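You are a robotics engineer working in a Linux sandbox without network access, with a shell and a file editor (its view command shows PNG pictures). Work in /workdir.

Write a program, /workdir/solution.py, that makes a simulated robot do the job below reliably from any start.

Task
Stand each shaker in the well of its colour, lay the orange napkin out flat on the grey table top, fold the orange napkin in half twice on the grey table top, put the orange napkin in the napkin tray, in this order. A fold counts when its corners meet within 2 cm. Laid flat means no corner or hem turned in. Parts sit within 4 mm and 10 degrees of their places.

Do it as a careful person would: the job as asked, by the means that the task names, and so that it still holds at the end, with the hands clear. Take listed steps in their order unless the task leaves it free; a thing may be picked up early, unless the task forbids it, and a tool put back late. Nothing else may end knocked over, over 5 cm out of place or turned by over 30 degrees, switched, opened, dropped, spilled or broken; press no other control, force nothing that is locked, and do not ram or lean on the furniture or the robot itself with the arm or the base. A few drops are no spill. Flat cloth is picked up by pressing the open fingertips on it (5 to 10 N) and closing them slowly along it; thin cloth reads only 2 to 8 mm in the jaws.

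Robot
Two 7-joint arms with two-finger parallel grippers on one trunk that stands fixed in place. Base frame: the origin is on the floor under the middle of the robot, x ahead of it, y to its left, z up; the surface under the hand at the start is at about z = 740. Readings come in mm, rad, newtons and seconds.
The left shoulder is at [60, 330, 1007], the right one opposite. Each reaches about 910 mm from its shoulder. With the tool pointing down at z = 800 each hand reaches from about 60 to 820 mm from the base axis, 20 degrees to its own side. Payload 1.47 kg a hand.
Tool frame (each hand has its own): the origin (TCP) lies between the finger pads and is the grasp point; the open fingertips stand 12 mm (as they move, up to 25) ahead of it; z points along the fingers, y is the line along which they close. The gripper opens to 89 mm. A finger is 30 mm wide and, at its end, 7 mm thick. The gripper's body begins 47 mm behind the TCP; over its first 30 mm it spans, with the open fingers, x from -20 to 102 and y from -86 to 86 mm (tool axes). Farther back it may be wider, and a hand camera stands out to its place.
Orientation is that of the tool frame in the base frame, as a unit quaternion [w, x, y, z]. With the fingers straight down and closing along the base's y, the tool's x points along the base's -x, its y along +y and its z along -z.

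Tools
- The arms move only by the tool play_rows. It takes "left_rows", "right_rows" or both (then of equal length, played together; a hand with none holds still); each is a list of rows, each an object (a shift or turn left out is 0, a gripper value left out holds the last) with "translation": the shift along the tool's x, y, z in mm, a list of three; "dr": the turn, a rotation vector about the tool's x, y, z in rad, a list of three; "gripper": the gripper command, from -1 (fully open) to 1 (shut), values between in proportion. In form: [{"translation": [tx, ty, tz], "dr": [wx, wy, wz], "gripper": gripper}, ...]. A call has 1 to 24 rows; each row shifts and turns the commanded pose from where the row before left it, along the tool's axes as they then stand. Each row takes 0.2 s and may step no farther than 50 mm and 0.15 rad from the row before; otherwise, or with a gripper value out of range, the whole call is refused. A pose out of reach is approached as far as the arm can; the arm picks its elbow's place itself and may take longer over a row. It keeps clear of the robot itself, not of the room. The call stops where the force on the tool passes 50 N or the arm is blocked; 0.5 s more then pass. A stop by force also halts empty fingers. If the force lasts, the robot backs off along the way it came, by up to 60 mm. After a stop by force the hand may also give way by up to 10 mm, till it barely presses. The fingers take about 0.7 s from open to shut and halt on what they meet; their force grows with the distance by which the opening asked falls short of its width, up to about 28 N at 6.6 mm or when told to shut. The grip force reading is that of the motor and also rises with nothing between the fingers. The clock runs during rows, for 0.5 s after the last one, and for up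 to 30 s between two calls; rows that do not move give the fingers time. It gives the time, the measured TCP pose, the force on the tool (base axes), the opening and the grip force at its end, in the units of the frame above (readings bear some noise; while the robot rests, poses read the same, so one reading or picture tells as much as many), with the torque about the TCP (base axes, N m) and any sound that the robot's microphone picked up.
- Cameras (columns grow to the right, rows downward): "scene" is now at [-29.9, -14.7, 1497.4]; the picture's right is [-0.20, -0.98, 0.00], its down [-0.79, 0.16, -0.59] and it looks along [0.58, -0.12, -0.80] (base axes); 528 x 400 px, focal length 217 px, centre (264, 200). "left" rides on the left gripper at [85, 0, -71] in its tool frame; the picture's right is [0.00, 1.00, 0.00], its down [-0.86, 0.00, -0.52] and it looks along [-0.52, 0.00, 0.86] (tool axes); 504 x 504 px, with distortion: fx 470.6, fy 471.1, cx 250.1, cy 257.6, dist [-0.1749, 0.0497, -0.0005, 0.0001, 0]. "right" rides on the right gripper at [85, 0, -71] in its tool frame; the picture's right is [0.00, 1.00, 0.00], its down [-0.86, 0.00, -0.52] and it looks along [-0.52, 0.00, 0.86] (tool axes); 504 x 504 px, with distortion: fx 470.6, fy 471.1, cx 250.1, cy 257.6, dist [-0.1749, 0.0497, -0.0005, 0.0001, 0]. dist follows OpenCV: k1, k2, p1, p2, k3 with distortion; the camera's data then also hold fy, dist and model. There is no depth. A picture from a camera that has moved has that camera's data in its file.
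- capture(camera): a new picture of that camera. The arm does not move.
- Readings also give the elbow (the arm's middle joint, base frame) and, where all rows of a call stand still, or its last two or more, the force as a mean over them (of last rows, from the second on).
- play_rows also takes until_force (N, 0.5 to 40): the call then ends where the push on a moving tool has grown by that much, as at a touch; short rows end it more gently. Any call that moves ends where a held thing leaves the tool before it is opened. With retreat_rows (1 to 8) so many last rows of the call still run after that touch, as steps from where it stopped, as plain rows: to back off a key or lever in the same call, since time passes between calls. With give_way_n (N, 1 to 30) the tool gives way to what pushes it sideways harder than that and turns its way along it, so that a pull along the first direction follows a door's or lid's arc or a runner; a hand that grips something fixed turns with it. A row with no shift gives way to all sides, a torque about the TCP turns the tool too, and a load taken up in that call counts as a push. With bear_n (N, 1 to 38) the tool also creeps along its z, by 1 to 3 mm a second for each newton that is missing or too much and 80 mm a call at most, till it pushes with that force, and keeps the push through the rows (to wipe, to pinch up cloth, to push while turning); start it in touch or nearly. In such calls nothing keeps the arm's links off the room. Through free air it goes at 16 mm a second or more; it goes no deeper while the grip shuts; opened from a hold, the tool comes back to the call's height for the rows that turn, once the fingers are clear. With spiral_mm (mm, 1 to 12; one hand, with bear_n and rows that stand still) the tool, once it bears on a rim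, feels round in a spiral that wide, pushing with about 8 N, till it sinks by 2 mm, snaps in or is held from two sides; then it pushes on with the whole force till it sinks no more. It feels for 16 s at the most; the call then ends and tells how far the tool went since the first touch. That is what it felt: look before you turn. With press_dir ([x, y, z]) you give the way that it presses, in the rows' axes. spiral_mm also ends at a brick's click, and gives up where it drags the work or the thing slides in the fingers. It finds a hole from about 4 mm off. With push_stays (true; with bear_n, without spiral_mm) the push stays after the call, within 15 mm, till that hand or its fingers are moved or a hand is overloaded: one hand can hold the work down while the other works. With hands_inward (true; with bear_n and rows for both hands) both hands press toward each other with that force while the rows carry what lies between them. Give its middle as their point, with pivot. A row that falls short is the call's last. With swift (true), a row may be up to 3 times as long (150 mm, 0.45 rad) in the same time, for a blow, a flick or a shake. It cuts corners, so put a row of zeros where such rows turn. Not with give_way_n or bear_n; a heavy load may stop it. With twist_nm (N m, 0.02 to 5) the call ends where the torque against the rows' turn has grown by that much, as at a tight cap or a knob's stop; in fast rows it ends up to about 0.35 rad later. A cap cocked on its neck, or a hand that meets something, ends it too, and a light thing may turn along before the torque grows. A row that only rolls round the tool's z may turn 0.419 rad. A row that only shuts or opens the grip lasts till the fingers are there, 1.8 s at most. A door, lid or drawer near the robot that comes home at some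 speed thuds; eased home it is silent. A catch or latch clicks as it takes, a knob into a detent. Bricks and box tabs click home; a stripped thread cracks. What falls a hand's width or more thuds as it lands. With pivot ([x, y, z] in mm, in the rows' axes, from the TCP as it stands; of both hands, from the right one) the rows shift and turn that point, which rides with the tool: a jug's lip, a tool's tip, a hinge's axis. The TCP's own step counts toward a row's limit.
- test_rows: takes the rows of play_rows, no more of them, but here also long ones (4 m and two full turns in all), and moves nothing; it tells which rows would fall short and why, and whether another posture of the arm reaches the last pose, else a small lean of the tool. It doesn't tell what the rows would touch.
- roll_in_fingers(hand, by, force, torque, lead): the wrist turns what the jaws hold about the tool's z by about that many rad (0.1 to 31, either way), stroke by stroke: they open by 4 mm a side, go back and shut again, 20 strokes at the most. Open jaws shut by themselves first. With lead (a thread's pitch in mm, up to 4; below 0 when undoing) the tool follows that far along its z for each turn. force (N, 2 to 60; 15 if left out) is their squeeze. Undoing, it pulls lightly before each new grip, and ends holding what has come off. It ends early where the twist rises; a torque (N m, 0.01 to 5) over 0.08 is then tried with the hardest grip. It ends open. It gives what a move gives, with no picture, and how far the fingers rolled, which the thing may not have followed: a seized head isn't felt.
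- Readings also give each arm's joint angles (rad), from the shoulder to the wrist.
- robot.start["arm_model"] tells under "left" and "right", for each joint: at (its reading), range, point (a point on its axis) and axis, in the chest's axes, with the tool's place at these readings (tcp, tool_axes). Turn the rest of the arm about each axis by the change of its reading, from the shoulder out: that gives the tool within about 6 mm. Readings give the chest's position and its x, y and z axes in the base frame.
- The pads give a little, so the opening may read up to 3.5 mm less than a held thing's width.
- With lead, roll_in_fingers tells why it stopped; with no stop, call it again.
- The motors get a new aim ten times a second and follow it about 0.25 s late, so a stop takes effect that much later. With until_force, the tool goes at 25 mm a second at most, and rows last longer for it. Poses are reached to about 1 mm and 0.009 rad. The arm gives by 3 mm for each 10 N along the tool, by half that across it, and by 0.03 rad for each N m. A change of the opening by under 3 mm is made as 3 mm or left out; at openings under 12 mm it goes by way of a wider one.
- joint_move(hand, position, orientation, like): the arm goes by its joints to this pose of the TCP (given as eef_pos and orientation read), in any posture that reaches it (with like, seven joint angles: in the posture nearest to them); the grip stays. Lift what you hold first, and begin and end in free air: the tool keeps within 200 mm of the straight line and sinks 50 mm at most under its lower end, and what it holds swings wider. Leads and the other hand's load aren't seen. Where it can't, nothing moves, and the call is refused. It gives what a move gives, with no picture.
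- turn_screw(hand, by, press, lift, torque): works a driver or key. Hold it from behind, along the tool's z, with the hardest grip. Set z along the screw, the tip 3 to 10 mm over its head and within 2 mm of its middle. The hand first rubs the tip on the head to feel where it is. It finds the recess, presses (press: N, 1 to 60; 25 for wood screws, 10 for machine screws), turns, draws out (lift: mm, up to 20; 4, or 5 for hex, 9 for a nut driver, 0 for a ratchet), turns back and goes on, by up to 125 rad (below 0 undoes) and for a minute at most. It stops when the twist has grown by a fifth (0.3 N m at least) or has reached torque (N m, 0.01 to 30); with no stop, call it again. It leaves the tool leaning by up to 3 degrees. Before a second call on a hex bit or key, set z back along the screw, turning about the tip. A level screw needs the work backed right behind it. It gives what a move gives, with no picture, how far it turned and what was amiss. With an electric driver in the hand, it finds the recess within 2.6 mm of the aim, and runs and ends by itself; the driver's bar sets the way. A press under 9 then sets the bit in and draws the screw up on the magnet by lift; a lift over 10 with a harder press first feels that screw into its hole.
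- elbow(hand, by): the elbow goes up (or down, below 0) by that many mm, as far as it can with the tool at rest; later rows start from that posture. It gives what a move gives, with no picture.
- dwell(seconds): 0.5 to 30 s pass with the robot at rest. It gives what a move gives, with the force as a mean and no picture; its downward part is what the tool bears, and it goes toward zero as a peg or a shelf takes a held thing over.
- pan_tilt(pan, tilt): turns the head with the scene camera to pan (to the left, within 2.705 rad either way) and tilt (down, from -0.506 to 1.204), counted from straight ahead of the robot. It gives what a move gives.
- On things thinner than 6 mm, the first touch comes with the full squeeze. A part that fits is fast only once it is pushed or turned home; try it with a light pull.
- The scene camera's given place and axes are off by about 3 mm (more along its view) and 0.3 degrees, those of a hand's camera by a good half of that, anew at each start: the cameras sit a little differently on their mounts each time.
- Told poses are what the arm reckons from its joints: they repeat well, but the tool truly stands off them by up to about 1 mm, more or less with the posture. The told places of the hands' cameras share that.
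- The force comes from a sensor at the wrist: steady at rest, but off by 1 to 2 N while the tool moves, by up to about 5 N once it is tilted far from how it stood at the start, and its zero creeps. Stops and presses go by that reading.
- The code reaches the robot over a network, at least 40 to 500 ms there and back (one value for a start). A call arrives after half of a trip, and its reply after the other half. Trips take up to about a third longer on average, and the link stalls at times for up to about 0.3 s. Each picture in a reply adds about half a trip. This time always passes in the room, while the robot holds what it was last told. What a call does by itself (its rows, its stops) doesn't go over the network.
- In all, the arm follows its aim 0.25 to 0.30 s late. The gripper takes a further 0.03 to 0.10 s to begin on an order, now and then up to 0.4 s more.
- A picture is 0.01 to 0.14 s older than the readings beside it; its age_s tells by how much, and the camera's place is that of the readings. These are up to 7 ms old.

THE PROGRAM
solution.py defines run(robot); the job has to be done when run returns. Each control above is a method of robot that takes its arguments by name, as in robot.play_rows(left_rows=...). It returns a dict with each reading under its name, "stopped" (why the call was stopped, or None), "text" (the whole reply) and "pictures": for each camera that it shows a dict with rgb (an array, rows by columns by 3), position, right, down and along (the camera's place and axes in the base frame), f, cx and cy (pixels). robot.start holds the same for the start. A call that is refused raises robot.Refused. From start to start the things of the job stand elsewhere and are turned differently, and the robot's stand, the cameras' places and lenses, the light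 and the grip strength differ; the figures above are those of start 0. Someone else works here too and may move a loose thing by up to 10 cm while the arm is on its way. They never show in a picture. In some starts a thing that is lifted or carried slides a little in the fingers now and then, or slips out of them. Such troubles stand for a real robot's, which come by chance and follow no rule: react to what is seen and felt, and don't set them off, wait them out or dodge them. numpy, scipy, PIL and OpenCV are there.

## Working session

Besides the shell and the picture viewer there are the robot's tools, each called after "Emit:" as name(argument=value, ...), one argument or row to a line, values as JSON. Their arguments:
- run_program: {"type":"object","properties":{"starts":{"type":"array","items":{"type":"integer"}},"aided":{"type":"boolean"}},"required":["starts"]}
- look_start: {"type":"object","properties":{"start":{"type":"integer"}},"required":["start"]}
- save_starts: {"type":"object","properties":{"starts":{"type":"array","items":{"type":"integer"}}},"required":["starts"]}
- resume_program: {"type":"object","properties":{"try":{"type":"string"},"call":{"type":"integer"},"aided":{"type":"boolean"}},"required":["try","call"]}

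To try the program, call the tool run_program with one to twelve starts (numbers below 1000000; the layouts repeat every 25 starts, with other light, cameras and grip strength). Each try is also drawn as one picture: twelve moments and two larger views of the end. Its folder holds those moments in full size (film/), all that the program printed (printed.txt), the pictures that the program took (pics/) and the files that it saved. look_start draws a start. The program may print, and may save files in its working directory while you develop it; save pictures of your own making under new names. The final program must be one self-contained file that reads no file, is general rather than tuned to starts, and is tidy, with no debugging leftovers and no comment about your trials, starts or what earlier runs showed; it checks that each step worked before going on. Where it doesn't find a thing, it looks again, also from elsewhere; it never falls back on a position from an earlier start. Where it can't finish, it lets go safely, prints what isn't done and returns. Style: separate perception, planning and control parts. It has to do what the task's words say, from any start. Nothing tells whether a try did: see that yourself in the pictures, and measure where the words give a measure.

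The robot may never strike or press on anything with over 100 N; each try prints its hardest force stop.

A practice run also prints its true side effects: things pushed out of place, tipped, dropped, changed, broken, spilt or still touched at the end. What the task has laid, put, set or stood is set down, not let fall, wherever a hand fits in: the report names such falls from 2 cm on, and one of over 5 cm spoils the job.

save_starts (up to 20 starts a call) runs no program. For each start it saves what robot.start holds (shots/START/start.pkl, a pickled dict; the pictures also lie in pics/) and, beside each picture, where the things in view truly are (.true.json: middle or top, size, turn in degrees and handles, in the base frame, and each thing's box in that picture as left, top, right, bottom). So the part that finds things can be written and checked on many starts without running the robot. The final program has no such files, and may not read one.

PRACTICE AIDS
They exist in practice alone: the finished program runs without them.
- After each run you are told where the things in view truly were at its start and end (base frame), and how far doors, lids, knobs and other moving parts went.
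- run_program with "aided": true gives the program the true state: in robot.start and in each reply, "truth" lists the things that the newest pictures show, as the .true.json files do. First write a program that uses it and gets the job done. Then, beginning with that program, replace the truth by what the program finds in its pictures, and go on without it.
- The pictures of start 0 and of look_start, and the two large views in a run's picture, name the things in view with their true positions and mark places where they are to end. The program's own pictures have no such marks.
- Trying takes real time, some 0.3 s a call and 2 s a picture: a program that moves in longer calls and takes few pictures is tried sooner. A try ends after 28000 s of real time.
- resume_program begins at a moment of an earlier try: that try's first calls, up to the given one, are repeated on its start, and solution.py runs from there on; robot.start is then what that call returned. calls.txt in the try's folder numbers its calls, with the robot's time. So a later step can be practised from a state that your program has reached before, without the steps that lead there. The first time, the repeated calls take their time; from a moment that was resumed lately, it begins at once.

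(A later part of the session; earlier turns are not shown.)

View /workdir/m0.png

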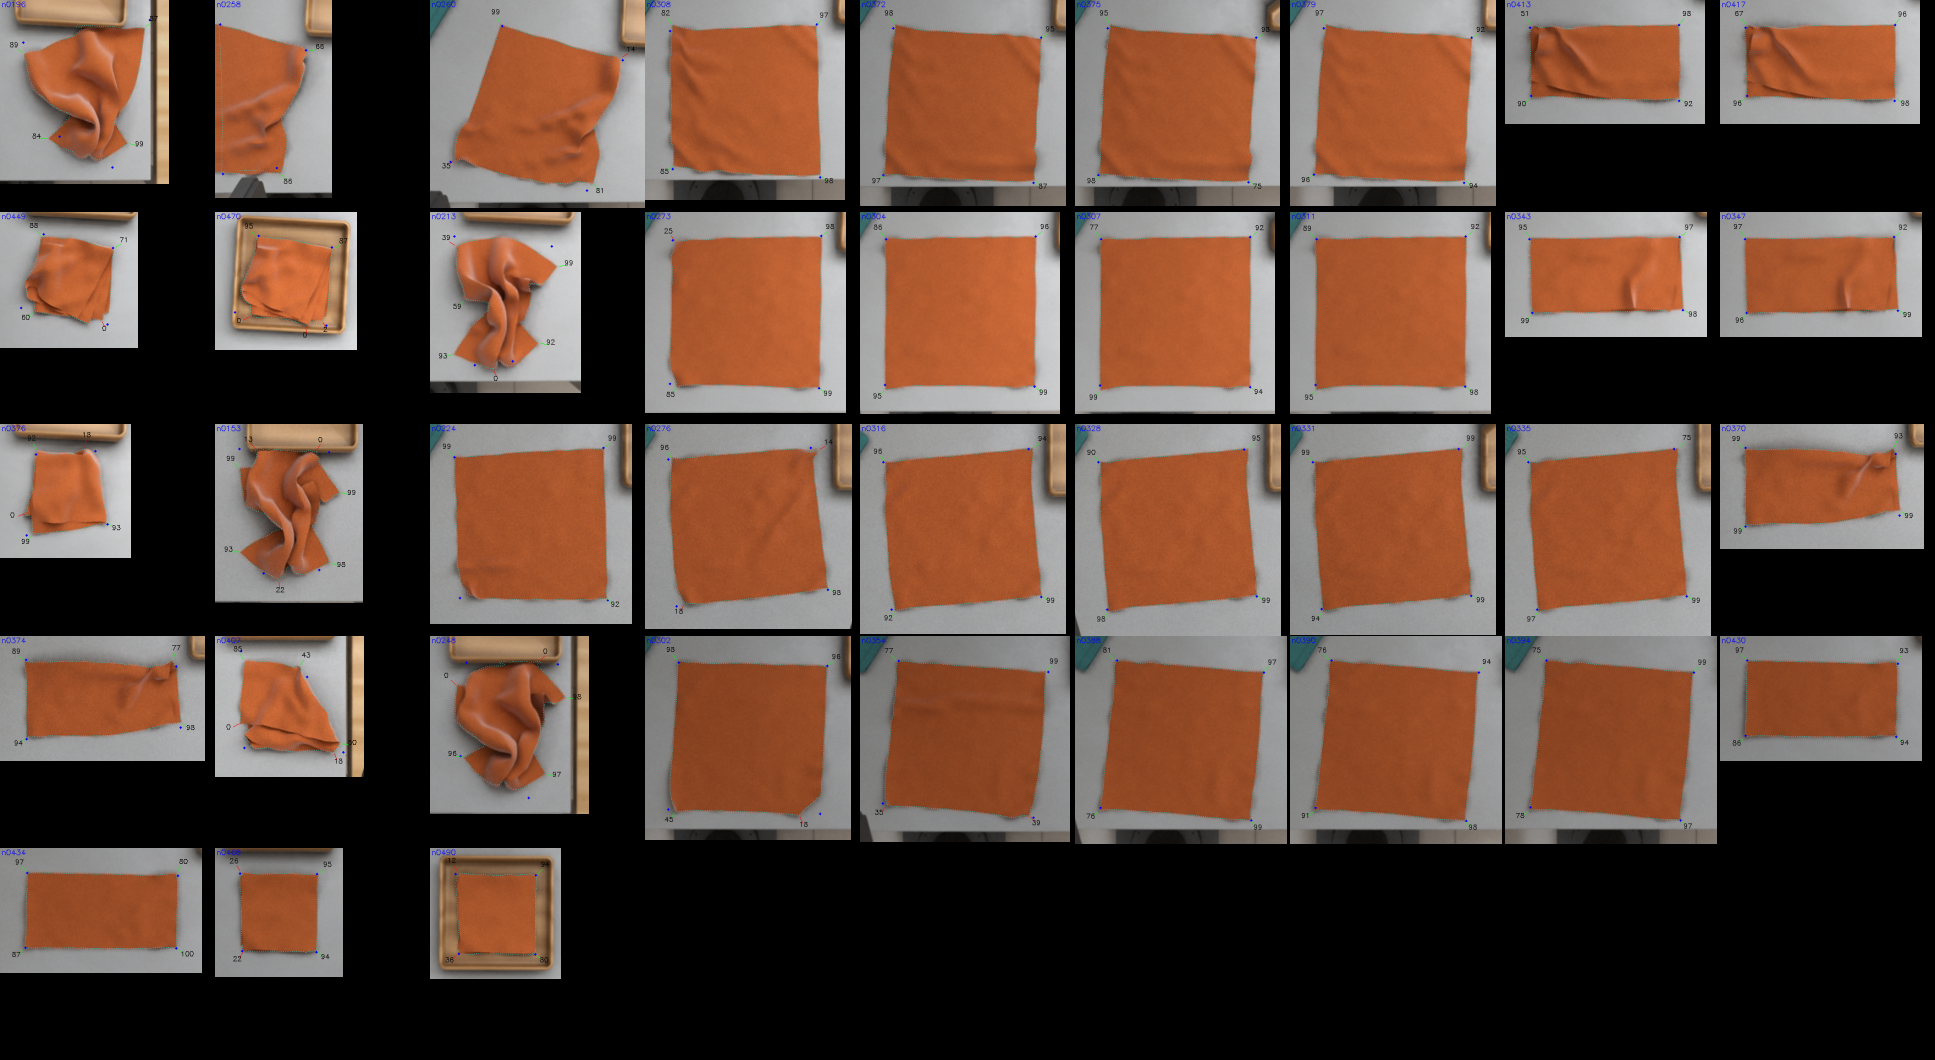

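```bash
cd /workdir; ls; wc -l src/*.py; cat build.sh; cat src/a_head.py src/b_percep.py
```

```text
__pycache__
build.sh
camlib.py
exp
lg.sh
m0.png
m1.png
m2.png
mont.py
offl.py
pics
r.png
runs
shots
show.py
solution.py
src
src_bak1
start0
t1.py
t2.py
t3.py
t4.py
t5.py
  213 src/a_head.py
  297 src/b_percep.py
  154 src/c_napkin.py
  145 src/d_plan.py
  216 src/e_clothplan.py
  193 src/f_control.py
  146 src/g_shakers.py
  259 src/h_cloth.py
  112 src/lib0.py
 1735 total
#!/bin/bash
cd /workdir; cat src/[a-y]_*.py "$@" > solution.py; python3 -m py_compile solution.py; date
"""Stand the shakers in their wells, spread the napkin, fold it twice and lay it in the tray.

Lengths are in mm, angles in rad, forces in N; places are in the base frame unless named otherwise.
The file has five parts: geometry, perception, planning, control and the job's steps.
"""
import math
from dataclasses import dataclass, field
from functools import lru_cache
from itertools import permutations, product, zip_longest

import cv2
import numpy as np
from scipy import ndimage
from scipy.optimize import linear_sum_assignment
from scipy.spatial import KDTree
from scipy.spatial.transform import Rotation

HANDS = ("left", "right")
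TABLE_Z = 740.0

COLOURS = ("red", "yellow", "green", "black", "blue")   # the wells' order along the stand
SHAKER_RADIUS, SHAKER_HEIGHT = 18.0, 64.0
CAP_HOLE_CIRCLE = 8.0                                   # radius on which six of a cap's seven holes lie
STAND_SIZE = (288.0, 60.0)
STAND_TOP = TABLE_Z + 22.0
WELL_PITCH, WELL_RADIUS, RING_RADIUS = 56.0, 19.0, 25.3
WELL_FLOOR = TABLE_Z + 8.0
TRAY_SIZE = (196.0, 196.0)
TRAY_RIM, TRAY_FLOOR = TABLE_Z + 24.0, TABLE_Z + 5.0
TRAY_WALL = 7.0
NAPKIN_SIDE = 273.0

FULL_GAP = 89.0
CAMERA_IN_TOOL = np.array([85.0, 0.0, -71.0])
CAMERA_PITCH = 0.546                                    # at this tilt of the tool its camera looks straight down
UP = np.array([0.0, 0.0, 1.0])


class Trouble(Exception):
    """A step did not work out as planned."""


# ======================================================================================================
# Geometry
# ======================================================================================================

def norm(v):
    return float(np.linalg.norm(v))


def unit(v):
    v = np.asarray(v, float)
    return v / (np.linalg.norm(v) + 1e-12)


def heading(angle):
    return np.array([math.cos(angle), math.sin(angle)])


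def azimuth(v):
    return math.atan2(v[1], v[0])


def left_of(v):
    return np.array([-v[1], v[0]])


def wrap(angle, period=2 * math.pi):
    return (angle + period / 2) % period - period / 2


def at_height(xy, z):
    """Points of the plan, given a height."""
    xy = np.asarray(xy, float)[..., :2]
    return np.concatenate([xy, np.full(xy.shape[:-1] + (1,), float(z))], axis=-1)


def turn_matrix(vector):
    return Rotation.from_rotvec(vector).as_matrix()


def turn_vector(matrix):
    return Rotation.from_matrix(matrix).as_rotvec()


def tool_frame(yaw, tilt=0.0):
    """Tool axes with the fingers down and the camera's side toward yaw; tilt swings the tips toward yaw."""
    out = at_height(heading(yaw), 0.0)
    z = out * math.sin(tilt) - UP * math.cos(tilt)
    x = out * math.cos(tilt) + UP * math.sin(tilt)
    return np.column_stack([x, np.cross(z, x), z])


def leaned(frame, toward, angle):
    """The frame with the tool's back end leaned toward a direction of the plan."""
    return turn_matrix(angle * at_height(left_of(unit(toward)), 0.0)) @ frame


def closing_yaw(direction, near):
    """Of the two yaws at which the fingers close along this direction, the one nearest to a given yaw."""
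    return near + wrap(azimuth(direction) + math.pi / 2 - near, math.pi)


def fingertip_pose(xy, height, frame):
    """The tool pose that has the shut fingers' tips at this height over the table."""
    return at_height(xy, TABLE_Z + height) - tip_length(0.0) * frame[:, 2], frame


def camera_pose(place, yaw=0.0, tilt=CAMERA_PITCH):
    """The tool pose that brings the hand's camera to this place."""
    frame = tool_frame(yaw, tilt)
    return np.asarray(place, float) - frame @ CAMERA_IN_TOOL, frame


def tip_length(gap):
    """How far the fingertips stand ahead of the TCP; the fingers swing on links."""
    return math.sqrt(61.6 ** 2 - (gap / 2 - 6.0) ** 2) - 36.1


def gripper_boxes(gap):
    """The gripper as boxes (low corner, high corner) in the tool frame; the fingers' boxes come first."""
    tip, inner = tip_length(gap), gap / 2
    elbow_y, elbow_z = np.interp(gap, [0, 44, 89], [54, 73, 87]), np.interp(gap, [0, 44, 89], [-35, -46, -64])
    half = [((-16, inner, tip - 9), (16, inner + 7.5, tip)),
            ((-16, inner, tip - 40), (16, inner + 14.5, tip - 8)),
            ((-16, inner + 1, -50), (16, inner + 17, tip - 40)),
            ((-16, max(inner - 10, 0), -50), (16, inner + 1, tip - 50))]
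    for share in (0.33, 0.66, 1.0):
        y = inner + 17 + share * (elbow_y - inner - 17)
        z = tip - 44 + (share - 0.33) * (elbow_z - tip + 44)
        half.append(((-9, y - 16, z - 22), (9, y, z)))
    boxes = []
    for low, high in half:
        boxes += [(low, high), ((low[0], -high[1], low[2]), (high[0], -low[1], high[2]))]
    boxes += [((-26, -53, -100), (26, 53, -47)), ((-38, -50, -250), (38, 50, -100)),
              ((-58, -16, -121), (-30, 16, -79)), ((72, -14, -101), (109, 14, -64))]
    return [(np.array(low, float), np.array(high, float)) for low, high in boxes]


@dataclass
class Slab:
    """An upright box on the table: the stand or the tray."""
    centre: np.ndarray
    yaw: float
    size: tuple
    top: float

    def point(self, along, across=0.0):
        axis = heading(self.yaw)
        return self.centre + along * axis + across * left_of(axis)

    def distance(self, xy):
        """Signed distance in the plan from the outline."""
        axis = heading(self.yaw)
        offset = np.asarray(xy)[..., :2] - self.centre
        over = np.abs(np.stack([offset @ axis, offset @ left_of(axis)], -1)) - np.array(self.size) / 2
        return np.linalg.norm(np.maximum(over, 0), axis=-1) + np.minimum(over.max(-1), 0)


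@dataclass
class Quad:
    """A four-sided outline in the plan; its corners run anticlockwise, side k from corner k to corner k + 1."""
    corners: np.ndarray

    @property
    def centre(self):
        return self.corners.mean(0)

    @property
    def sides(self):
        return np.roll(self.corners, -1, 0) - self.corners

    @property
    def lengths(self):
        return np.linalg.norm(self.sides, axis=1)

    def facing(self, direction):
        """The same outline, numbered so that side 0 is the one that faces this direction."""
        first = np.argmax([-left_of(unit(side)) @ direction for side in self.sides])
        return Quad(np.roll(self.corners, -first, 0))

    def diagonal(self, k):
        """The direction in which corner k points."""
        return unit(self.corners[k] - self.corners[k - 2])


def well_of(stand, colour):
    return stand.point((COLOURS.index(colour) - 2) * WELL_PITCH)


class Grid:
    """A raster over the plan; rows run along x and columns along y."""

    def __init__(self, low, high, step):
        self.low, self.step = np.array(low, float), float(step)
        axes = [np.arange(a, b + step / 2, step) for a, b in zip(low, high)]
        self.xy = np.stack(np.meshgrid(*axes, indexing="ij"), -1)
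        self.shape = self.xy.shape[:2]

    @classmethod
    def around(cls, centre, half, step):
        return cls(np.asarray(centre)[:2] - half, np.asarray(centre)[:2] + half, step)

    def place(self, cells):
        return self.low + np.asarray(cells, float) * self.step

    def read(self, layer, xy, order=1):
        """The layer's values at points of the plan; zero outside the raster."""
        cells = (np.asarray(xy, float)[..., :2] - self.low) / self.step
        values = ndimage.map_coordinates(layer.astype(np.float32), cells.reshape(-1, 2).T, order=order)
        return values.reshape(cells.shape[:-1])


# ======================================================================================================
# Perception
# ======================================================================================================

SURVEY_GRID = Grid((130, -700), (1120, 560), 2.0)
HUE_BANDS = {"red": (-20, 10), "yellow": (40, 62), "green": (80, 150), "blue": (198, 240)}
PAINT = {"red": (0.62, 0.20, 0.17), "yellow": (0.76, 0.62, 0.20), "green": (0.27, 0.45, 0.23),
         "black": (0.20, 0.20, 0.20), "blue": (0.21, 0.36, 0.58), "wood": (0.62, 0.43, 0.25)}


class Picture:
    """A camera's picture with its geometry; a hand's own fingers are masked."""

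    def __init__(self, data, tool=None, gap=FULL_GAP):
        self.rgb = np.asarray(data["rgb"], np.float32) / 255.0
        self.place = np.array(data["position"], float)
        self.axes = np.array([data["right"], data["down"], data["along"]], float)
        self.focal = np.array([data["f"], data.get("fy", data["f"])], float)
        self.centre = np.array([data["cx"], data["cy"]], float)
        self.lens = np.array(data.get("dist", np.zeros(5)), float)
        self.clear = np.ones(self.rgb.shape[:2], np.uint8)
        if tool is not None:
            self._mask_fingers(*tool, gap)

    def _mask_fingers(self, position, frame, gap):
        for low, high in gripper_boxes(gap)[:6]:
            corners = np.array(np.meshgrid(*zip(low - 1.0, high + 1.0))).reshape(3, -1).T
            pixels = self.project(position + corners @ frame.T)
            cv2.fillConvexPoly(self.clear, cv2.convexHull(pixels.astype(np.int32)), 0)

    def project(self, points):
        local = (np.asarray(points, float) - self.place) @ self.axes.T
        x, y = np.moveaxis(np.clip(local[..., :2] / np.maximum(local[..., 2:], 1.0), -3, 3), -1, 0)
        k1, k2, p1, p2, k3 = self.lens
        r2 = x * x + y * y
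        gain = 1 + r2 * (k1 + r2 * (k2 + r2 * k3))
        bent = np.stack([x * gain + 2 * p1 * x * y + p2 * (r2 + 2 * x * x),
                         y * gain + p1 * (r2 + 2 * y * y) + 2 * p2 * x * y], -1)
        return bent * self.focal + self.centre

    def sample(self, points):
        """The colours at an array of points (rows by columns by 3), and where they are in view."""
        pixels = self.project(points).astype(np.float32)
        colours = cv2.remap(self.rgb, pixels, None, cv2.INTER_LINEAR, borderMode=cv2.BORDER_REPLICATE)
        return colours, cv2.remap(self.clear, pixels, None, cv2.INTER_NEAREST) > 0

    def top_view(self, grid, z):
        return self.sample(at_height(grid.xy, z))

    def slide(self, point, z):
        """The point at height z on the same line of sight."""
        ray = np.asarray(point) - self.place
        return self.place + ray * ((z - self.place[2]) / ray[..., 2:])

    def table_tint(self):
        """The colour that the grey table shows in this picture, with brightness 1."""
        colours, seen = self.top_view(Grid((340, -380), (900, 340), 8.0), TABLE_Z)
        colours = colours[seen]
        _, saturation, value = hsv(colours)
        tint = np.median(colours[(saturation < 0.33) & (value > 0.2) & (value < 0.97)], axis=0)
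        return tint / tint.mean()


def hsv(colours):
    """Hue (degrees, -60 to 300), saturation and value."""
    colours = np.asarray(colours, np.float32)
    converted = cv2.cvtColor(colours.reshape(-1, 1, 3), cv2.COLOR_RGB2HSV).reshape(colours.shape)
    return (converted[..., 0] + 60) % 360 - 60, converted[..., 1], converted[..., 2]


def paint_mask(colours, name):
    hue, saturation, value = hsv(colours)
    low, high = HUE_BANDS[name]
    return (hue > low) & (hue < high) & (saturation > 0.3) & (value > 0.08)


def wood_mask(colours):
    hue, saturation, _ = hsv(colours)
    return (hue > 24) & (hue < 42) & (saturation > 0.25)


def mosaic(pictures, grid, z):
    """A top view from several pictures; each cell comes from the camera most nearly above it."""
    colours = np.zeros(grid.shape + (3,), np.float32)
    best = np.full(grid.shape, np.inf)
    for picture in pictures:
        view, seen = picture.top_view(grid, z)
        slant = np.linalg.norm(grid.xy - picture.place[:2], axis=-1) / (picture.place[2] - z)
        better = seen & (slant < best)
        colours[better], best[better] = view[better], slant[better]
    return colours, np.isfinite(best)


def peak_offset(score, row, column):
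    """The offset of a peak from its cell, by a parabola along each axis."""
    if not (0 < row < score.shape[0] - 1 and 0 < column < score.shape[1] - 1):
        return np.zeros(2)
    before = np.array([score[row - 1, column], score[row, column - 1]])
    after = np.array([score[row + 1, column], score[row, column + 1]])
    return 0.5 * (after - before) / np.maximum(2 * score[row, column] - before - after, 1e-6)


# ---- shakers -----------------------------------------------------------------------------------------

def cap_holes(turn):
    return np.array([np.zeros(2)] + [CAP_HOLE_CIRCLE * heading(turn + k * math.pi / 3) for k in range(6)])


def find_caps(picture, grid, z, threshold=0.6):
    """Upright caps at about height z, known by their seven holes: a list of (score, centre, turn)."""
    colours, seen = picture.top_view(grid, z)
    blur = max(0.9, 1.1 * (picture.place[2] - z) / picture.focal[0])
    grey = np.log(colours.mean(-1) + 0.05)
    grey -= cv2.GaussianBlur(grey, (0, 0), 3.0 / grid.step)
    half = int(round(9.8 / grid.step))
    patch = Grid.around((0, 0), half * grid.step, grid.step).xy
    turns = np.arange(8) * math.pi / 24
    scores = []
    for turn in turns:
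        spots = np.exp(-((patch[:, :, None] - cap_holes(turn)) ** 2).sum(-1) / (2 * blur ** 2)).sum(-1)
        scores.append(np.pad(cv2.matchTemplate(grey, -spots.astype(np.float32), cv2.TM_CCOEFF_NORMED), half))
    score = np.max(scores, axis=0) * (ndimage.distance_transform_edt(seen) * grid.step > CAP_HOLE_CIRCLE + 1)
    peaks = (score > threshold) & (score == ndimage.maximum_filter(score, int(24 / grid.step)))
    return sorted(((float(score[r, c]), grid.place((r, c) + peak_offset(score, r, c)),
                    turns[np.argmax([s[r, c] for s in scores])]) for r, c in np.argwhere(peaks)),
                  key=lambda cap: -cap[0])


def measure_cap(picture, near, within):
    """A cap's centre in space from a close picture; its range follows from the size of the hole pattern."""
    caps = find_caps(picture, Grid.around(near, within + 12, 0.5), near[2], 0.45)
    if not caps:
        return None
    _, centre, turn = caps[0]
    holes = []
    for hole in centre + cap_holes(turn):
        for _ in range(3):
            patch = Grid.around(hole, 2.6, 0.2)
            grey = picture.top_view(patch, near[2])[0].mean(-1)
            weight = np.maximum(0.75 * np.percentile(grey, 70) + 0.25 * grey.min() - grey, 0) + 1e-9
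            hole = (patch.xy * weight[..., None]).sum((0, 1)) / weight.sum()
        holes.append(hole)
    centre = np.mean(holes, axis=0)
    size = np.linalg.norm(holes[1:] - centre, axis=1).mean() / CAP_HOLE_CIRCLE
    return picture.place + (at_height(centre, near[2]) - picture.place) / size


def body_colours(picture, cap, others):
    """The mean colour of the side that an upright shaker turns to the camera, and the weight of that view."""
    toward = picture.place - cap
    slant = norm(toward[:2]) / norm(toward)
    rim = np.array([cap[:2] + SHAKER_RADIUS * heading(azimuth(toward) + a) for a in np.linspace(-0.5, 0.5, 5)])
    points = np.array([at_height(rim, cap[2] - depth) for depth in np.linspace(21, 41, 6)])
    colours, seen = picture.sample(points)
    for other in others:
        for z in np.linspace(cap[2] - 41, other[2], 6):
            crossing = picture.slide(points, z)[..., :2]
            seen &= (np.linalg.norm(crossing - other[:2], axis=-1) > SHAKER_RADIUS + 3) | (points[..., 2] > z)
    if seen.mean() < 0.3 or slant < 0.25:
        return np.ones(3), 0.0
    return np.median(colours[seen], axis=0), seen.mean() * slant ** 2


def colour_costs(colour):
    """How badly a shaker's colour fits each name of COLOURS."""
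    hue, saturation, _ = (float(part[0]) for part in hsv([colour]))
    costs = []
    for name in COLOURS:
        if name == "black":
            costs.append(saturation - 0.2)
        else:
            off = math.radians(hue - float(hsv([PAINT[name]])[0][0]))
            costs.append(0.2 - saturation * (2 * math.exp(-(wrap(off) / 0.6) ** 2) - 1))
    return np.array(costs)


def name_shakers(pictures, caps, names):
    """Give each cap one of these colour names; caps whose colour fits none of them stay out."""
    if not caps or not names:
        return {}
    costs = []
    for index, cap in enumerate(caps):
        views = [body_colours(picture, cap, caps[:index] + caps[index + 1:]) for picture in pictures]
        total = sum(weight for _, weight in views)
        costs.append(sum(colour_costs(colour) * weight for colour, weight in views) / (total + 1e-3))
    costs = np.array(costs)[:, [COLOURS.index(name) for name in names]]
    return {names[k]: caps[i] for i, k in zip(*linear_sum_assignment(costs)) if costs[i, k] < 0.15}


# ---- stand and tray ----------------------------------------------------------------------------------

def find_stand(pictures):
    """The stand, known by its row of coloured rings, or None."""
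    grid = SURVEY_GRID
    colours, seen = mosaic(pictures, grid, STAND_TOP)
    radius = np.linalg.norm(Grid.around((0, 0), 26, grid.step).xy, axis=-1)
    ring = ((radius > WELL_RADIUS) & (radius < RING_RADIUS)).astype(np.float32)
    fits = {name: cv2.filter2D((paint_mask(colours, name) & seen).astype(np.float32), -1, ring / ring.sum())
            for name in HUE_BANDS}
    yaws = np.radians(np.arange(0, 360, 1.5))
    axes = np.stack([np.cos(yaws), np.sin(yaws)], -1)
    best_score, best = 1.3, None
    for anchor in ("yellow", "green", "blue"):
        fit = fits[anchor]
        for cell in np.argwhere((fit > 0.25) & (fit == ndimage.maximum_filter(fit, 9)))[:40]:
            centres = grid.place(cell) - axes * (COLOURS.index(anchor) - 2) * WELL_PITCH
            each = np.array([grid.read(fits[name], centres + axes * (COLOURS.index(name) - 2) * WELL_PITCH)
                             for name in fits])
            score = np.sort(each, axis=0)[:-1].sum(0) + 0.5 * each.max(0)
            k = int(score.argmax())
            if score[k] > best_score:
                best_score, best = score[k], Slab(centres[k], float(yaws[k]), STAND_SIZE, STAND_TOP)
    return best


def measure_ring(picture, near, colour):
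    """The centre of a well's ring from its outer edge, or None if too little of that is in view."""
    angles = np.linspace(0, 2 * math.pi, 90, endpoint=False)
    rays = np.stack([np.cos(angles), np.sin(angles)], -1)
    contrast = unit(np.subtract(PAINT["wood"], PAINT[colour]) - 0.5 * np.mean(np.subtract(PAINT["wood"], PAINT[colour])))
    centre = np.array(near[:2], float)
    for spread in (4.5, 2.5, 1.5):
        radii = RING_RADIUS + np.arange(-spread - 1, spread + 1.01, 0.25)
        colours, seen = picture.sample(at_height(centre + rays[:, None] * radii[:, None], STAND_TOP))
        slope = ndimage.gaussian_filter1d(colours @ contrast, 2.0, axis=1, order=1)[:, 4:-4]
        edge, strength = radii[4:-4][slope.argmax(1)], slope.max(1)
        usable = seen.all(1) & (strength > 0.3 * np.percentile(strength, 80))
        terms = np.column_stack([rays, np.ones(len(rays))])
        fit = np.zeros(3)
        for scale in (spread, spread / 2, spread / 4, 0.4):
            weight = usable / (1 + ((edge - RING_RADIUS - terms @ fit) / scale) ** 2)
            fit = np.linalg.lstsq(np.vstack([terms * weight[:, None], [0, 0, 3.0]]),
                                  np.append((edge - RING_RADIUS) * weight, 0), rcond=None)[0]
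        centre += fit[:2]
    agreeing = usable & (np.abs(edge - RING_RADIUS - terms @ fit) < 0.6)
    return centre if agreeing.mean() > 0.4 and abs(fit[2]) < 1.2 else None


def find_tray(pictures, table):
    """The tray, known as a wooden square with a rim that stands on the grey table, or None."""
    grid = SURVEY_GRID
    colours, seen = mosaic(pictures, grid, TRAY_RIM)
    wood = ndimage.binary_opening(wood_mask(colours) & seen & (table.margin(grid.xy) > 0), iterations=2)
    inner = cv2.distanceTransform(ndimage.binary_fill_holes(wood).astype(np.uint8), cv2.DIST_L2, 5) * grid.step
    labels, count = ndimage.label(inner > 0.3 * TRAY_SIZE[0])
    for label in range(1, count + 1):
        core = grid.xy[labels == label]
        centre, size, degrees = cv2.minAreaRect(core.astype(np.float32))
        if max(abs(side - 0.4 * TRAY_SIZE[0]) for side in size) < 22:
            return Slab(np.array(centre), wrap(math.radians(degrees), math.pi / 2), TRAY_SIZE, TRAY_RIM)
    return None


# ---- table -------------------------------------------------------------------------------------------

@dataclass
class Table:
    """The grey top between its front and back edges; each is (inward normal, offset)."""
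    front: tuple
    back: tuple

    def margin(self, xy):
        return np.min([np.asarray(xy)[..., :2] @ n - d for n, d in (self.front, self.back)], axis=0)


def find_table(pictures):
    """The table's edges: from the middle outward, the first long straight lines at which the grey top ends."""
    grid = SURVEY_GRID
    colours, seen = mosaic(pictures, grid, TABLE_Z)
    colours = cv2.GaussianBlur(colours, (0, 0), 0.8)
    _, saturation, value = hsv(colours)
    grey = seen & (saturation < 0.16) & (value > 0.5 * np.median(value[seen]))
    middle = np.array([600.0, -50.0])
    logs = np.log(colours + 0.02)

    def edge(sign, reach):
        inside, outside = (np.roll(logs, shift, 0) for shift in (2 * sign, -2 * sign))
        change = outside - inside
        sharp = np.abs(change).max(-1) + 3 * np.ptp(change, axis=-1) > 0.2
        backed = np.roll(grey, 5 * sign, 0) & np.roll(grey, 12 * sign, 0) & np.roll(seen, -3 * sign, 0)
        points = grid.xy[sharp & backed] - middle
        bins = np.arange(reach[0], reach[1], 2.0)
        lines = []
        for skew in np.radians(np.arange(-12, 12.1, 0.5)):
            normal = sign * heading(skew)
            votes = ndimage.uniform_filter1d(np.histogram(points @ normal, bins)[0].astype(float), 3)
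            lines += [(votes[k], normal, bins[k] + 1) for k in np.flatnonzero(votes > 30)]
        if not lines:
            raise Trouble("an edge of the table is not in view")
        most = max(votes for votes, _, _ in lines)
        nearest = min(offset for votes, _, offset in lines if votes > 0.6 * most)
        _, normal, offset = max((line for line in lines if line[2] < nearest + 10), key=lambda line: line[0])
        return -normal, float(-normal @ middle - offset)

    return Table(edge(-1, (200, 460)), edge(1, (220, 510)))
```

```bash
cd /workdir; cat src/c_napkin.py src/d_plan.py
```

```text
# ---- napkin ------------------------------------------------------------------------------------------

@dataclass
class Corner:
    """A sharp tip of the napkin's outline, so many mm along that outline."""
    tip: np.ndarray
    outward: np.ndarray
    quality: float
    along: int
    bared: float        # how far both hems run straight from the tip


def orange_mask(colours):
    hue, saturation, value = hsv(colours)
    return (hue > 6) & (hue < 25) & (saturation > 0.42) & (value > 0.06)


def fit_line(points):
    """A point and the direction of the straight line through these points, strays being left out."""
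    weight = np.ones(len(points))
    for scale in (8.0, 4.0, 2.0, 2.0):
        middle = np.average(points, axis=0, weights=weight)
        way = np.linalg.svd((points - middle) * np.sqrt(weight)[:, None], full_matrices=False)[2][0]
        weight = 1 / (1 + ((points - middle) @ left_of(way) / scale) ** 2)
    return middle, way


def crossing_of(first, second):
    (a, u), (b, v) = first, second
    return a + u * np.linalg.lstsq(np.column_stack([u, -v]), b - a, rcond=None)[0][0]


class Napkin:
    """The napkin as one picture shows it from above."""

    def __init__(self, picture, grid, z=TABLE_Z + 1.5):
        self.grid = grid
        self.colours, seen = picture.top_view(grid, z)
        mask = ndimage.binary_closing(orange_mask(self.colours) & seen, iterations=1)
        labels, count = ndimage.label(ndimage.binary_opening(mask, iterations=int(5 / grid.step)))
        sizes = np.bincount(labels.ravel())[1:] * grid.step ** 2
        if count == 0 or sizes.max() < 600:
            raise Trouble("the napkin is not in view")
        body = labels == 1 + sizes.argmax()
        self.mask = ndimage.binary_fill_holes(ndimage.binary_dilation(body, iterations=int(12 / grid.step), mask=mask))
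        self.area = self.mask.sum() * grid.step ** 2
        self.centre = grid.xy[self.mask].mean(0)
        self.in_view = ndimage.minimum_filter(seen, int(12 / grid.step), mode="constant")
        self.cut_off = bool((self.mask & ~self.in_view).any())
        self.outline = self._outline()
        self.corners = self._corners()
        self.quad = self._quad()

    def _outline(self):
        """The outline, anticlockwise, with a point every mm."""
        contours, _ = cv2.findContours(self.mask.astype(np.uint8), cv2.RETR_EXTERNAL, cv2.CHAIN_APPROX_NONE)
        points = self.grid.place(max(contours, key=len)[:, 0, ::-1])
        points = ndimage.gaussian_filter1d(points, 1.0, axis=0, mode="wrap")
        if cv2.contourArea(points.astype(np.float32), oriented=True) < 0:
            points = points[::-1]
        lengths = np.concatenate([[0], np.cumsum(np.linalg.norm(np.diff(points, axis=0), axis=1))])
        return np.column_stack([np.interp(np.arange(0, lengths[-1]), lengths, points[:, k]) for k in range(2)])

    def _corners(self):
        """Tips where two straight stretches of the outline meet; a fold is rounded and gets a low quality."""
        points = self.outline
        before, after = np.roll(points, 12, 0) - points, np.roll(points, -12, 0) - points
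        opening = (np.arctan2(before[:, 1], before[:, 0]) - np.arctan2(after[:, 1], after[:, 0])) % (2 * math.pi)
        sharpest = (opening == ndimage.minimum_filter1d(opening, 21, mode="wrap")) & (opening < math.radians(132))
        corners = []
        for index in np.flatnonzero(sharpest):
            legs = [points[(index + sign * np.arange(4, 19)) % len(points)] for sign in (-1, 1)]
            lines = [(middle, way * np.sign(way @ (middle - points[index]))) for middle, way in map(fit_line, legs)]
            angle = math.acos(np.clip(lines[0][1] @ lines[1][1], -1, 1))
            tip = crossing_of(*lines)
            if math.radians(40) < angle < math.radians(135) and self.grid.read(self.in_view, tip, order=0):
                bluntness = max(norm(tip - points[index]) * math.tan(angle / 2) - 1.5, 0)
                bend = max(np.abs((leg - middle) @ left_of(way)).max() for leg, (middle, way) in zip(legs, lines))
                quality = math.exp(-((angle - math.pi / 2) / 0.45) ** 2 - (bluntness / 1.8) ** 2 - max(bend - 0.4, 0) ** 2)
                strays = [np.abs((points[(index + sign * np.arange(4, 60)) % len(points)] - middle) @ left_of(way))
                          for sign, (middle, way) in zip((-1, 1), lines)]
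                bared = 4.0 + np.argmax(np.append(np.maximum(*strays) > 5.0, True))
                corners.append(Corner(tip, -unit(lines[0][1] + lines[1][1]), quality, int(index), bared))
        return corners

    def _quad(self):
        """The four straight lines that follow the outline best, away from its corners."""
        box = cv2.boxPoints(cv2.minAreaRect(self.outline.astype(np.float32))).astype(float)
        box = Quad(box[np.argsort([azimuth(corner - box.mean(0)) for corner in box])])
        offsets = self.outline - box.corners[:, None]
        depths = np.array([offset @ left_of(unit(side)) for offset, side in zip(offsets, box.sides)])
        lines = []
        for k, side in enumerate(box.sides):
            share = offsets[k] @ side / (side @ side)
            points = self.outline[(depths.argmin(0) == k) & (np.abs(share - 0.5) < 0.42)]
            lines.append(fit_line(points) if len(points) > 20 else (box.corners[k], unit(side)))
        return Quad(np.array([crossing_of(lines[k - 1], lines[k]) for k in range(4)]))

    def corner_gaps(self):
        """How far the cloth stays short of each corner of its quad."""
        return np.linalg.norm(self.outline - self.quad.corners[:, None], axis=-1).min(1)

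    def raggedness(self):
        """How far the outline strays from its quad at the most, inward or outward."""
        depths = [(self.outline - corner) @ left_of(unit(side)) for corner, side in zip(self.quad.corners, self.quad.sides)]
        return float(np.abs(np.min(depths, axis=0)).max())

    def waviness(self, first, second):
        """How far the outline between two corners strays from the straight line."""
        hem = np.roll(self.outline, -first.along, 0)[:(second.along - first.along) % len(self.outline)]
        return float(np.abs((hem - first.tip) @ left_of(unit(second.tip - first.tip))).max())

    def is_unmoved(self, picture):
        """Whether a later picture, which may show only a part of it, agrees with this one."""
        colours, seen = picture.top_view(self.grid, TABLE_Z + 2.0)
        seen &= np.linalg.norm(self.grid.xy - picture.place[:2], axis=-1) < 220.0
        orange = ndimage.binary_closing(orange_mask(colours), iterations=2)
        differs = ndimage.binary_opening((orange != self.mask) & seen & self.in_view, iterations=int(4 / self.grid.step))
        return differs.sum() * self.grid.step ** 2 < 500.0


def find_napkin(pictures):
    """The middle of the largest orange patch on the table, or None."""
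    colours, seen = mosaic(pictures, SURVEY_GRID, TABLE_Z + 10)
    labels, count = ndimage.label(ndimage.binary_opening(orange_mask(colours) & seen, iterations=6))
    if count == 0:
        return None
    return SURVEY_GRID.xy[labels == 1 + np.bincount(labels.ravel())[1:].argmax()].mean(0)


def without_camera_error(quads, yaws):
    """A quad from two views at different yaws: the error of the camera's mount turns with the yaw and drops out."""
    first, second = quads[0], quads[1].facing(-left_of(quads[0].sides[0]))
    seen = [quad.centre @ [1, 1j] for quad in (first, second)]
    turns = np.exp(1j * np.array(yaws))
    centre = (seen[0] * turns[1] - seen[1] * turns[0]) / (turns[1] - turns[0])
    return Quad((first.corners - first.centre + second.corners - second.centre) / 2 + [centre.real, centre.imag])


def bare_table(pictures, table, slabs):
    """For each cell of the survey grid, how far it lies inside the table top that is bare but for the napkin."""
    grid = SURVEY_GRID
    colours, seen = mosaic(pictures, grid, TABLE_Z)
    colours = cv2.GaussianBlur(colours, (0, 0), 1.0)
    _, saturation, value = hsv(colours)
    grey = (saturation < 0.2) & (value > 0.35 * np.median(value[seen]))
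    cloth = ndimage.binary_fill_holes(ndimage.binary_opening(orange_mask(colours), iterations=3))
    taken = ndimage.binary_opening(seen & ~grey & ~ndimage.binary_dilation(cloth, iterations=8))
    taken |= ndimage.binary_opening(~seen, iterations=12) | (table.margin(grid.xy) < 0)
    for slab in slabs:
        taken |= slab.distance(grid.xy) < 2.0
    return (ndimage.distance_transform_edt(~taken) - ndimage.distance_transform_edt(taken)) * grid.step


# ======================================================================================================
# Planning
# ======================================================================================================

SHOULDERS = {"left": np.array([60.0, 330.0, 1007.0]), "right": np.array([60.0, -330.0, 1007.0])}
ARM_LENGTH, WRIST_OFFSET, WRIST_TO_TCP = 648.8, 76.0, 247.0
GRASP_DEPTH = 7.0                       # the TCP lies this far under a shaker's cap
PICK_GAP, RELEASE_GAP = 60.0, 44.0
LOOK_RISE = 70.0                        # a shaker is looked at from this far above the grasp
LOOK_BACK = 52.0                        # a well is looked at from this far before it
CARRY_LEVELS = (TRAY_RIM + 9.0, WELL_FLOOR + SHAKER_HEIGHT + 11.0)   # heights of a carried shaker's foot
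TILTS = np.radians([20, 30, 38, 45, 52])


@dataclass
class World:
    """What is known of the things on the table."""
    table: Table = None
    stand: Slab = None
    tray: Slab = None
    heap: Slab = None                                   # the napkin's bounds while it lies crumpled
    napkin: np.ndarray = None                           # its middle
    work_area: Slab = None                              # where it is spread; points away from the robot
    bare: np.ndarray = None                             # see bare_table
    standing: dict = field(default_factory=dict)        # colour -> centre of the cap
    lying: dict = field(default_factory=dict)           # colour -> Slab that points from foot to cap

    def is_home(self, colour):
        cap = self.standing.get(colour)
        return cap is not None and norm(cap[:2] - well_of(self.stand, colour)) < 9.0

    def clearance(self, points, skip=()):
        """The least distance from these points to the wall and to anything that stands on the table."""
        xy, z = points[..., :2], points[..., 2]
        slabs = {"stand": self.stand, "tray": self.tray, "heap": self.heap, **self.lying}
        columns = [(slab.distance(xy), slab.top) for name, slab in slabs.items() if slab and name not in skip]
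        columns += [(np.linalg.norm(xy - cap[:2], axis=-1) - SHAKER_RADIUS, cap[2])
                    for name, cap in self.standing.items() if name not in skip]
        gaps = [np.hypot(np.maximum(side, 0), np.maximum(z - top, 0)) + np.minimum(np.maximum(side, z - top), 0)
                for side, top in columns]
        return float(np.min(gaps + [xy @ self.table.back[0] - self.table.back[1]]))


@lru_cache(maxsize=None)
def gripper_points(gap):
    """Points on the gripper's surface in the tool frame."""
    clouds = []
    for low, high in gripper_boxes(gap):
        step = 6.0 if high[2] > -48 and high[1] - low[1] < 40 else 14.0
        cloud = np.stack(np.meshgrid(*[np.linspace(a, b, int((b - a) / step) + 2) for a, b in zip(low, high)]), -1)
        cloud = cloud.reshape(-1, 3)
        clouds.append(cloud[(np.isclose(cloud, low) | np.isclose(cloud, high)).any(1) & (cloud[:, 2] > -170)])
    return np.vstack(clouds)


def gripper_clearance(world, position, frame, gap, skip=()):
    return world.clearance(position + gripper_points(gap) @ frame.T, skip)


def reach_margin(hand, position, frame):
    """How much farther the arm could stretch at this pose."""
    to_shoulder = SHOULDERS[hand] - (position - WRIST_TO_TCP * frame[:, 2])
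    along = to_shoulder @ frame[:, 2]
    return ARM_LENGTH - math.hypot(along, norm(to_shoulder - along * frame[:, 2]) - WRIST_OFFSET)


def outward_yaw(hand, xy):
    return azimuth(np.asarray(xy)[:2] - SHOULDERS[hand][:2])


def pose_cost(world, hand, position, frame, gap, skip, rise):
    """How awkward a pose is that is approached from above; infinite if it is out of reach or too tight."""
    margin = min(reach_margin(hand, position + lift * UP, frame) for lift in (0.0, rise))
    if margin < 8.0:
        return math.inf
    room = gripper_clearance(world, position, frame, gap, skip)
    if room < 1.0:
        return math.inf
    swing = wrap(azimuth(frame[:, 0]) - outward_yaw(hand, position))
    return 0.5 * swing ** 2 + 3.0 * max(0.0, 1 - room / 10.0) ** 2 + 3.0 * max(0.0, 1 - margin / 40.0) ** 2


def best_yaw(world, hand, cap, tilt, gap, skip):
    """The cheapest way to have the fingers round a shaker with its cap here: (cost, yaw)."""
    outward = outward_yaw(hand, cap)
    return min((pose_cost(world, hand, cap - GRASP_DEPTH * UP, tool_frame(yaw, tilt), gap, skip, LOOK_RISE), yaw)
               for yaw in outward + np.radians(np.arange(-70, 71, 10)))


@dataclass
class Transfer:
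    """How one hand takes a standing shaker and sets it down."""
    cost: float
    hand: str
    tilt: float
    pick_yaw: float
    place_yaw: float


def plan_transfer(world, colour, target_cap):
    """The best transfer of a standing shaker to where its cap shall be, or None."""
    best = None
    for hand in HANDS:
        for tilt in TILTS:
            pick_cost, pick_yaw = best_yaw(world, hand, world.standing[colour], tilt, PICK_GAP, (colour,))
            place_cost, place_yaw = best_yaw(world, hand, target_cap, tilt, RELEASE_GAP, (colour,))
            crossing = max(0.0, -np.sign(SHOULDERS[hand][1]) * (world.standing[colour][1] + target_cap[1]) / 2)
            cost = pick_cost + place_cost + 1.5 * tilt ** 2 + crossing / 100.0
            if cost < (best.cost if best else math.inf):
                best = Transfer(cost, hand, float(tilt), pick_yaw, place_yaw)
    return best


def seated_cap(stand, colour):
    return at_height(well_of(stand, colour), WELL_FLOOR + SHAKER_HEIGHT)


def well_in_reach(stand, colour, margin=20.0):
    cap = seated_cap(stand, colour)
    return any(reach_margin(hand, cap - GRASP_DEPTH * UP, tool_frame(outward_yaw(hand, cap), TILTS[-1])) > margin
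               for hand in HANDS)


def plan_carry(world, colour, start, end, yaws, tilt):
    """The lowest free way for a held shaker's foot to a point before the end: a list of (foot, yaw)."""
    before = end[:2] - LOOK_BACK * heading(yaws[1])
    side = left_of(unit(before - start[:2]))
    rim = np.array([SHAKER_RADIUS * heading(a) for a in np.linspace(0, 2 * math.pi, 12, endpoint=False)])
    ways = [[(at_height(xy, level), yaw) for xy, yaw in
             ((start, yaws[0]), ((start[:2] + before) / 2 + bend * side, sum(yaws) / 2), (before, yaws[1]), (end, yaws[1]))]
            for level in CARRY_LEVELS for bend in (0, 40, -40, 80, -80)]

    def is_free(way):
        for (foot_a, yaw_a), (foot_b, yaw_b) in zip(way, way[1:]):
            for share in np.linspace(0, 1, int(norm(foot_b - foot_a) / 10) + 2):
                foot, frame = foot_a + share * (foot_b - foot_a), tool_frame(yaw_a + share * (yaw_b - yaw_a), tilt)
                tcp = foot + (SHAKER_HEIGHT - GRASP_DEPTH) * UP
                if (world.clearance(foot + at_height(rim, 0.0), (colour,)) < 8.0
                        or gripper_clearance(world, tcp, frame, 2 * SHAKER_RADIUS, (colour,)) < 8.0):
                    return False
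        return True

    return next((way for way in ways if is_free(way)), ways[5])[:-1]
```

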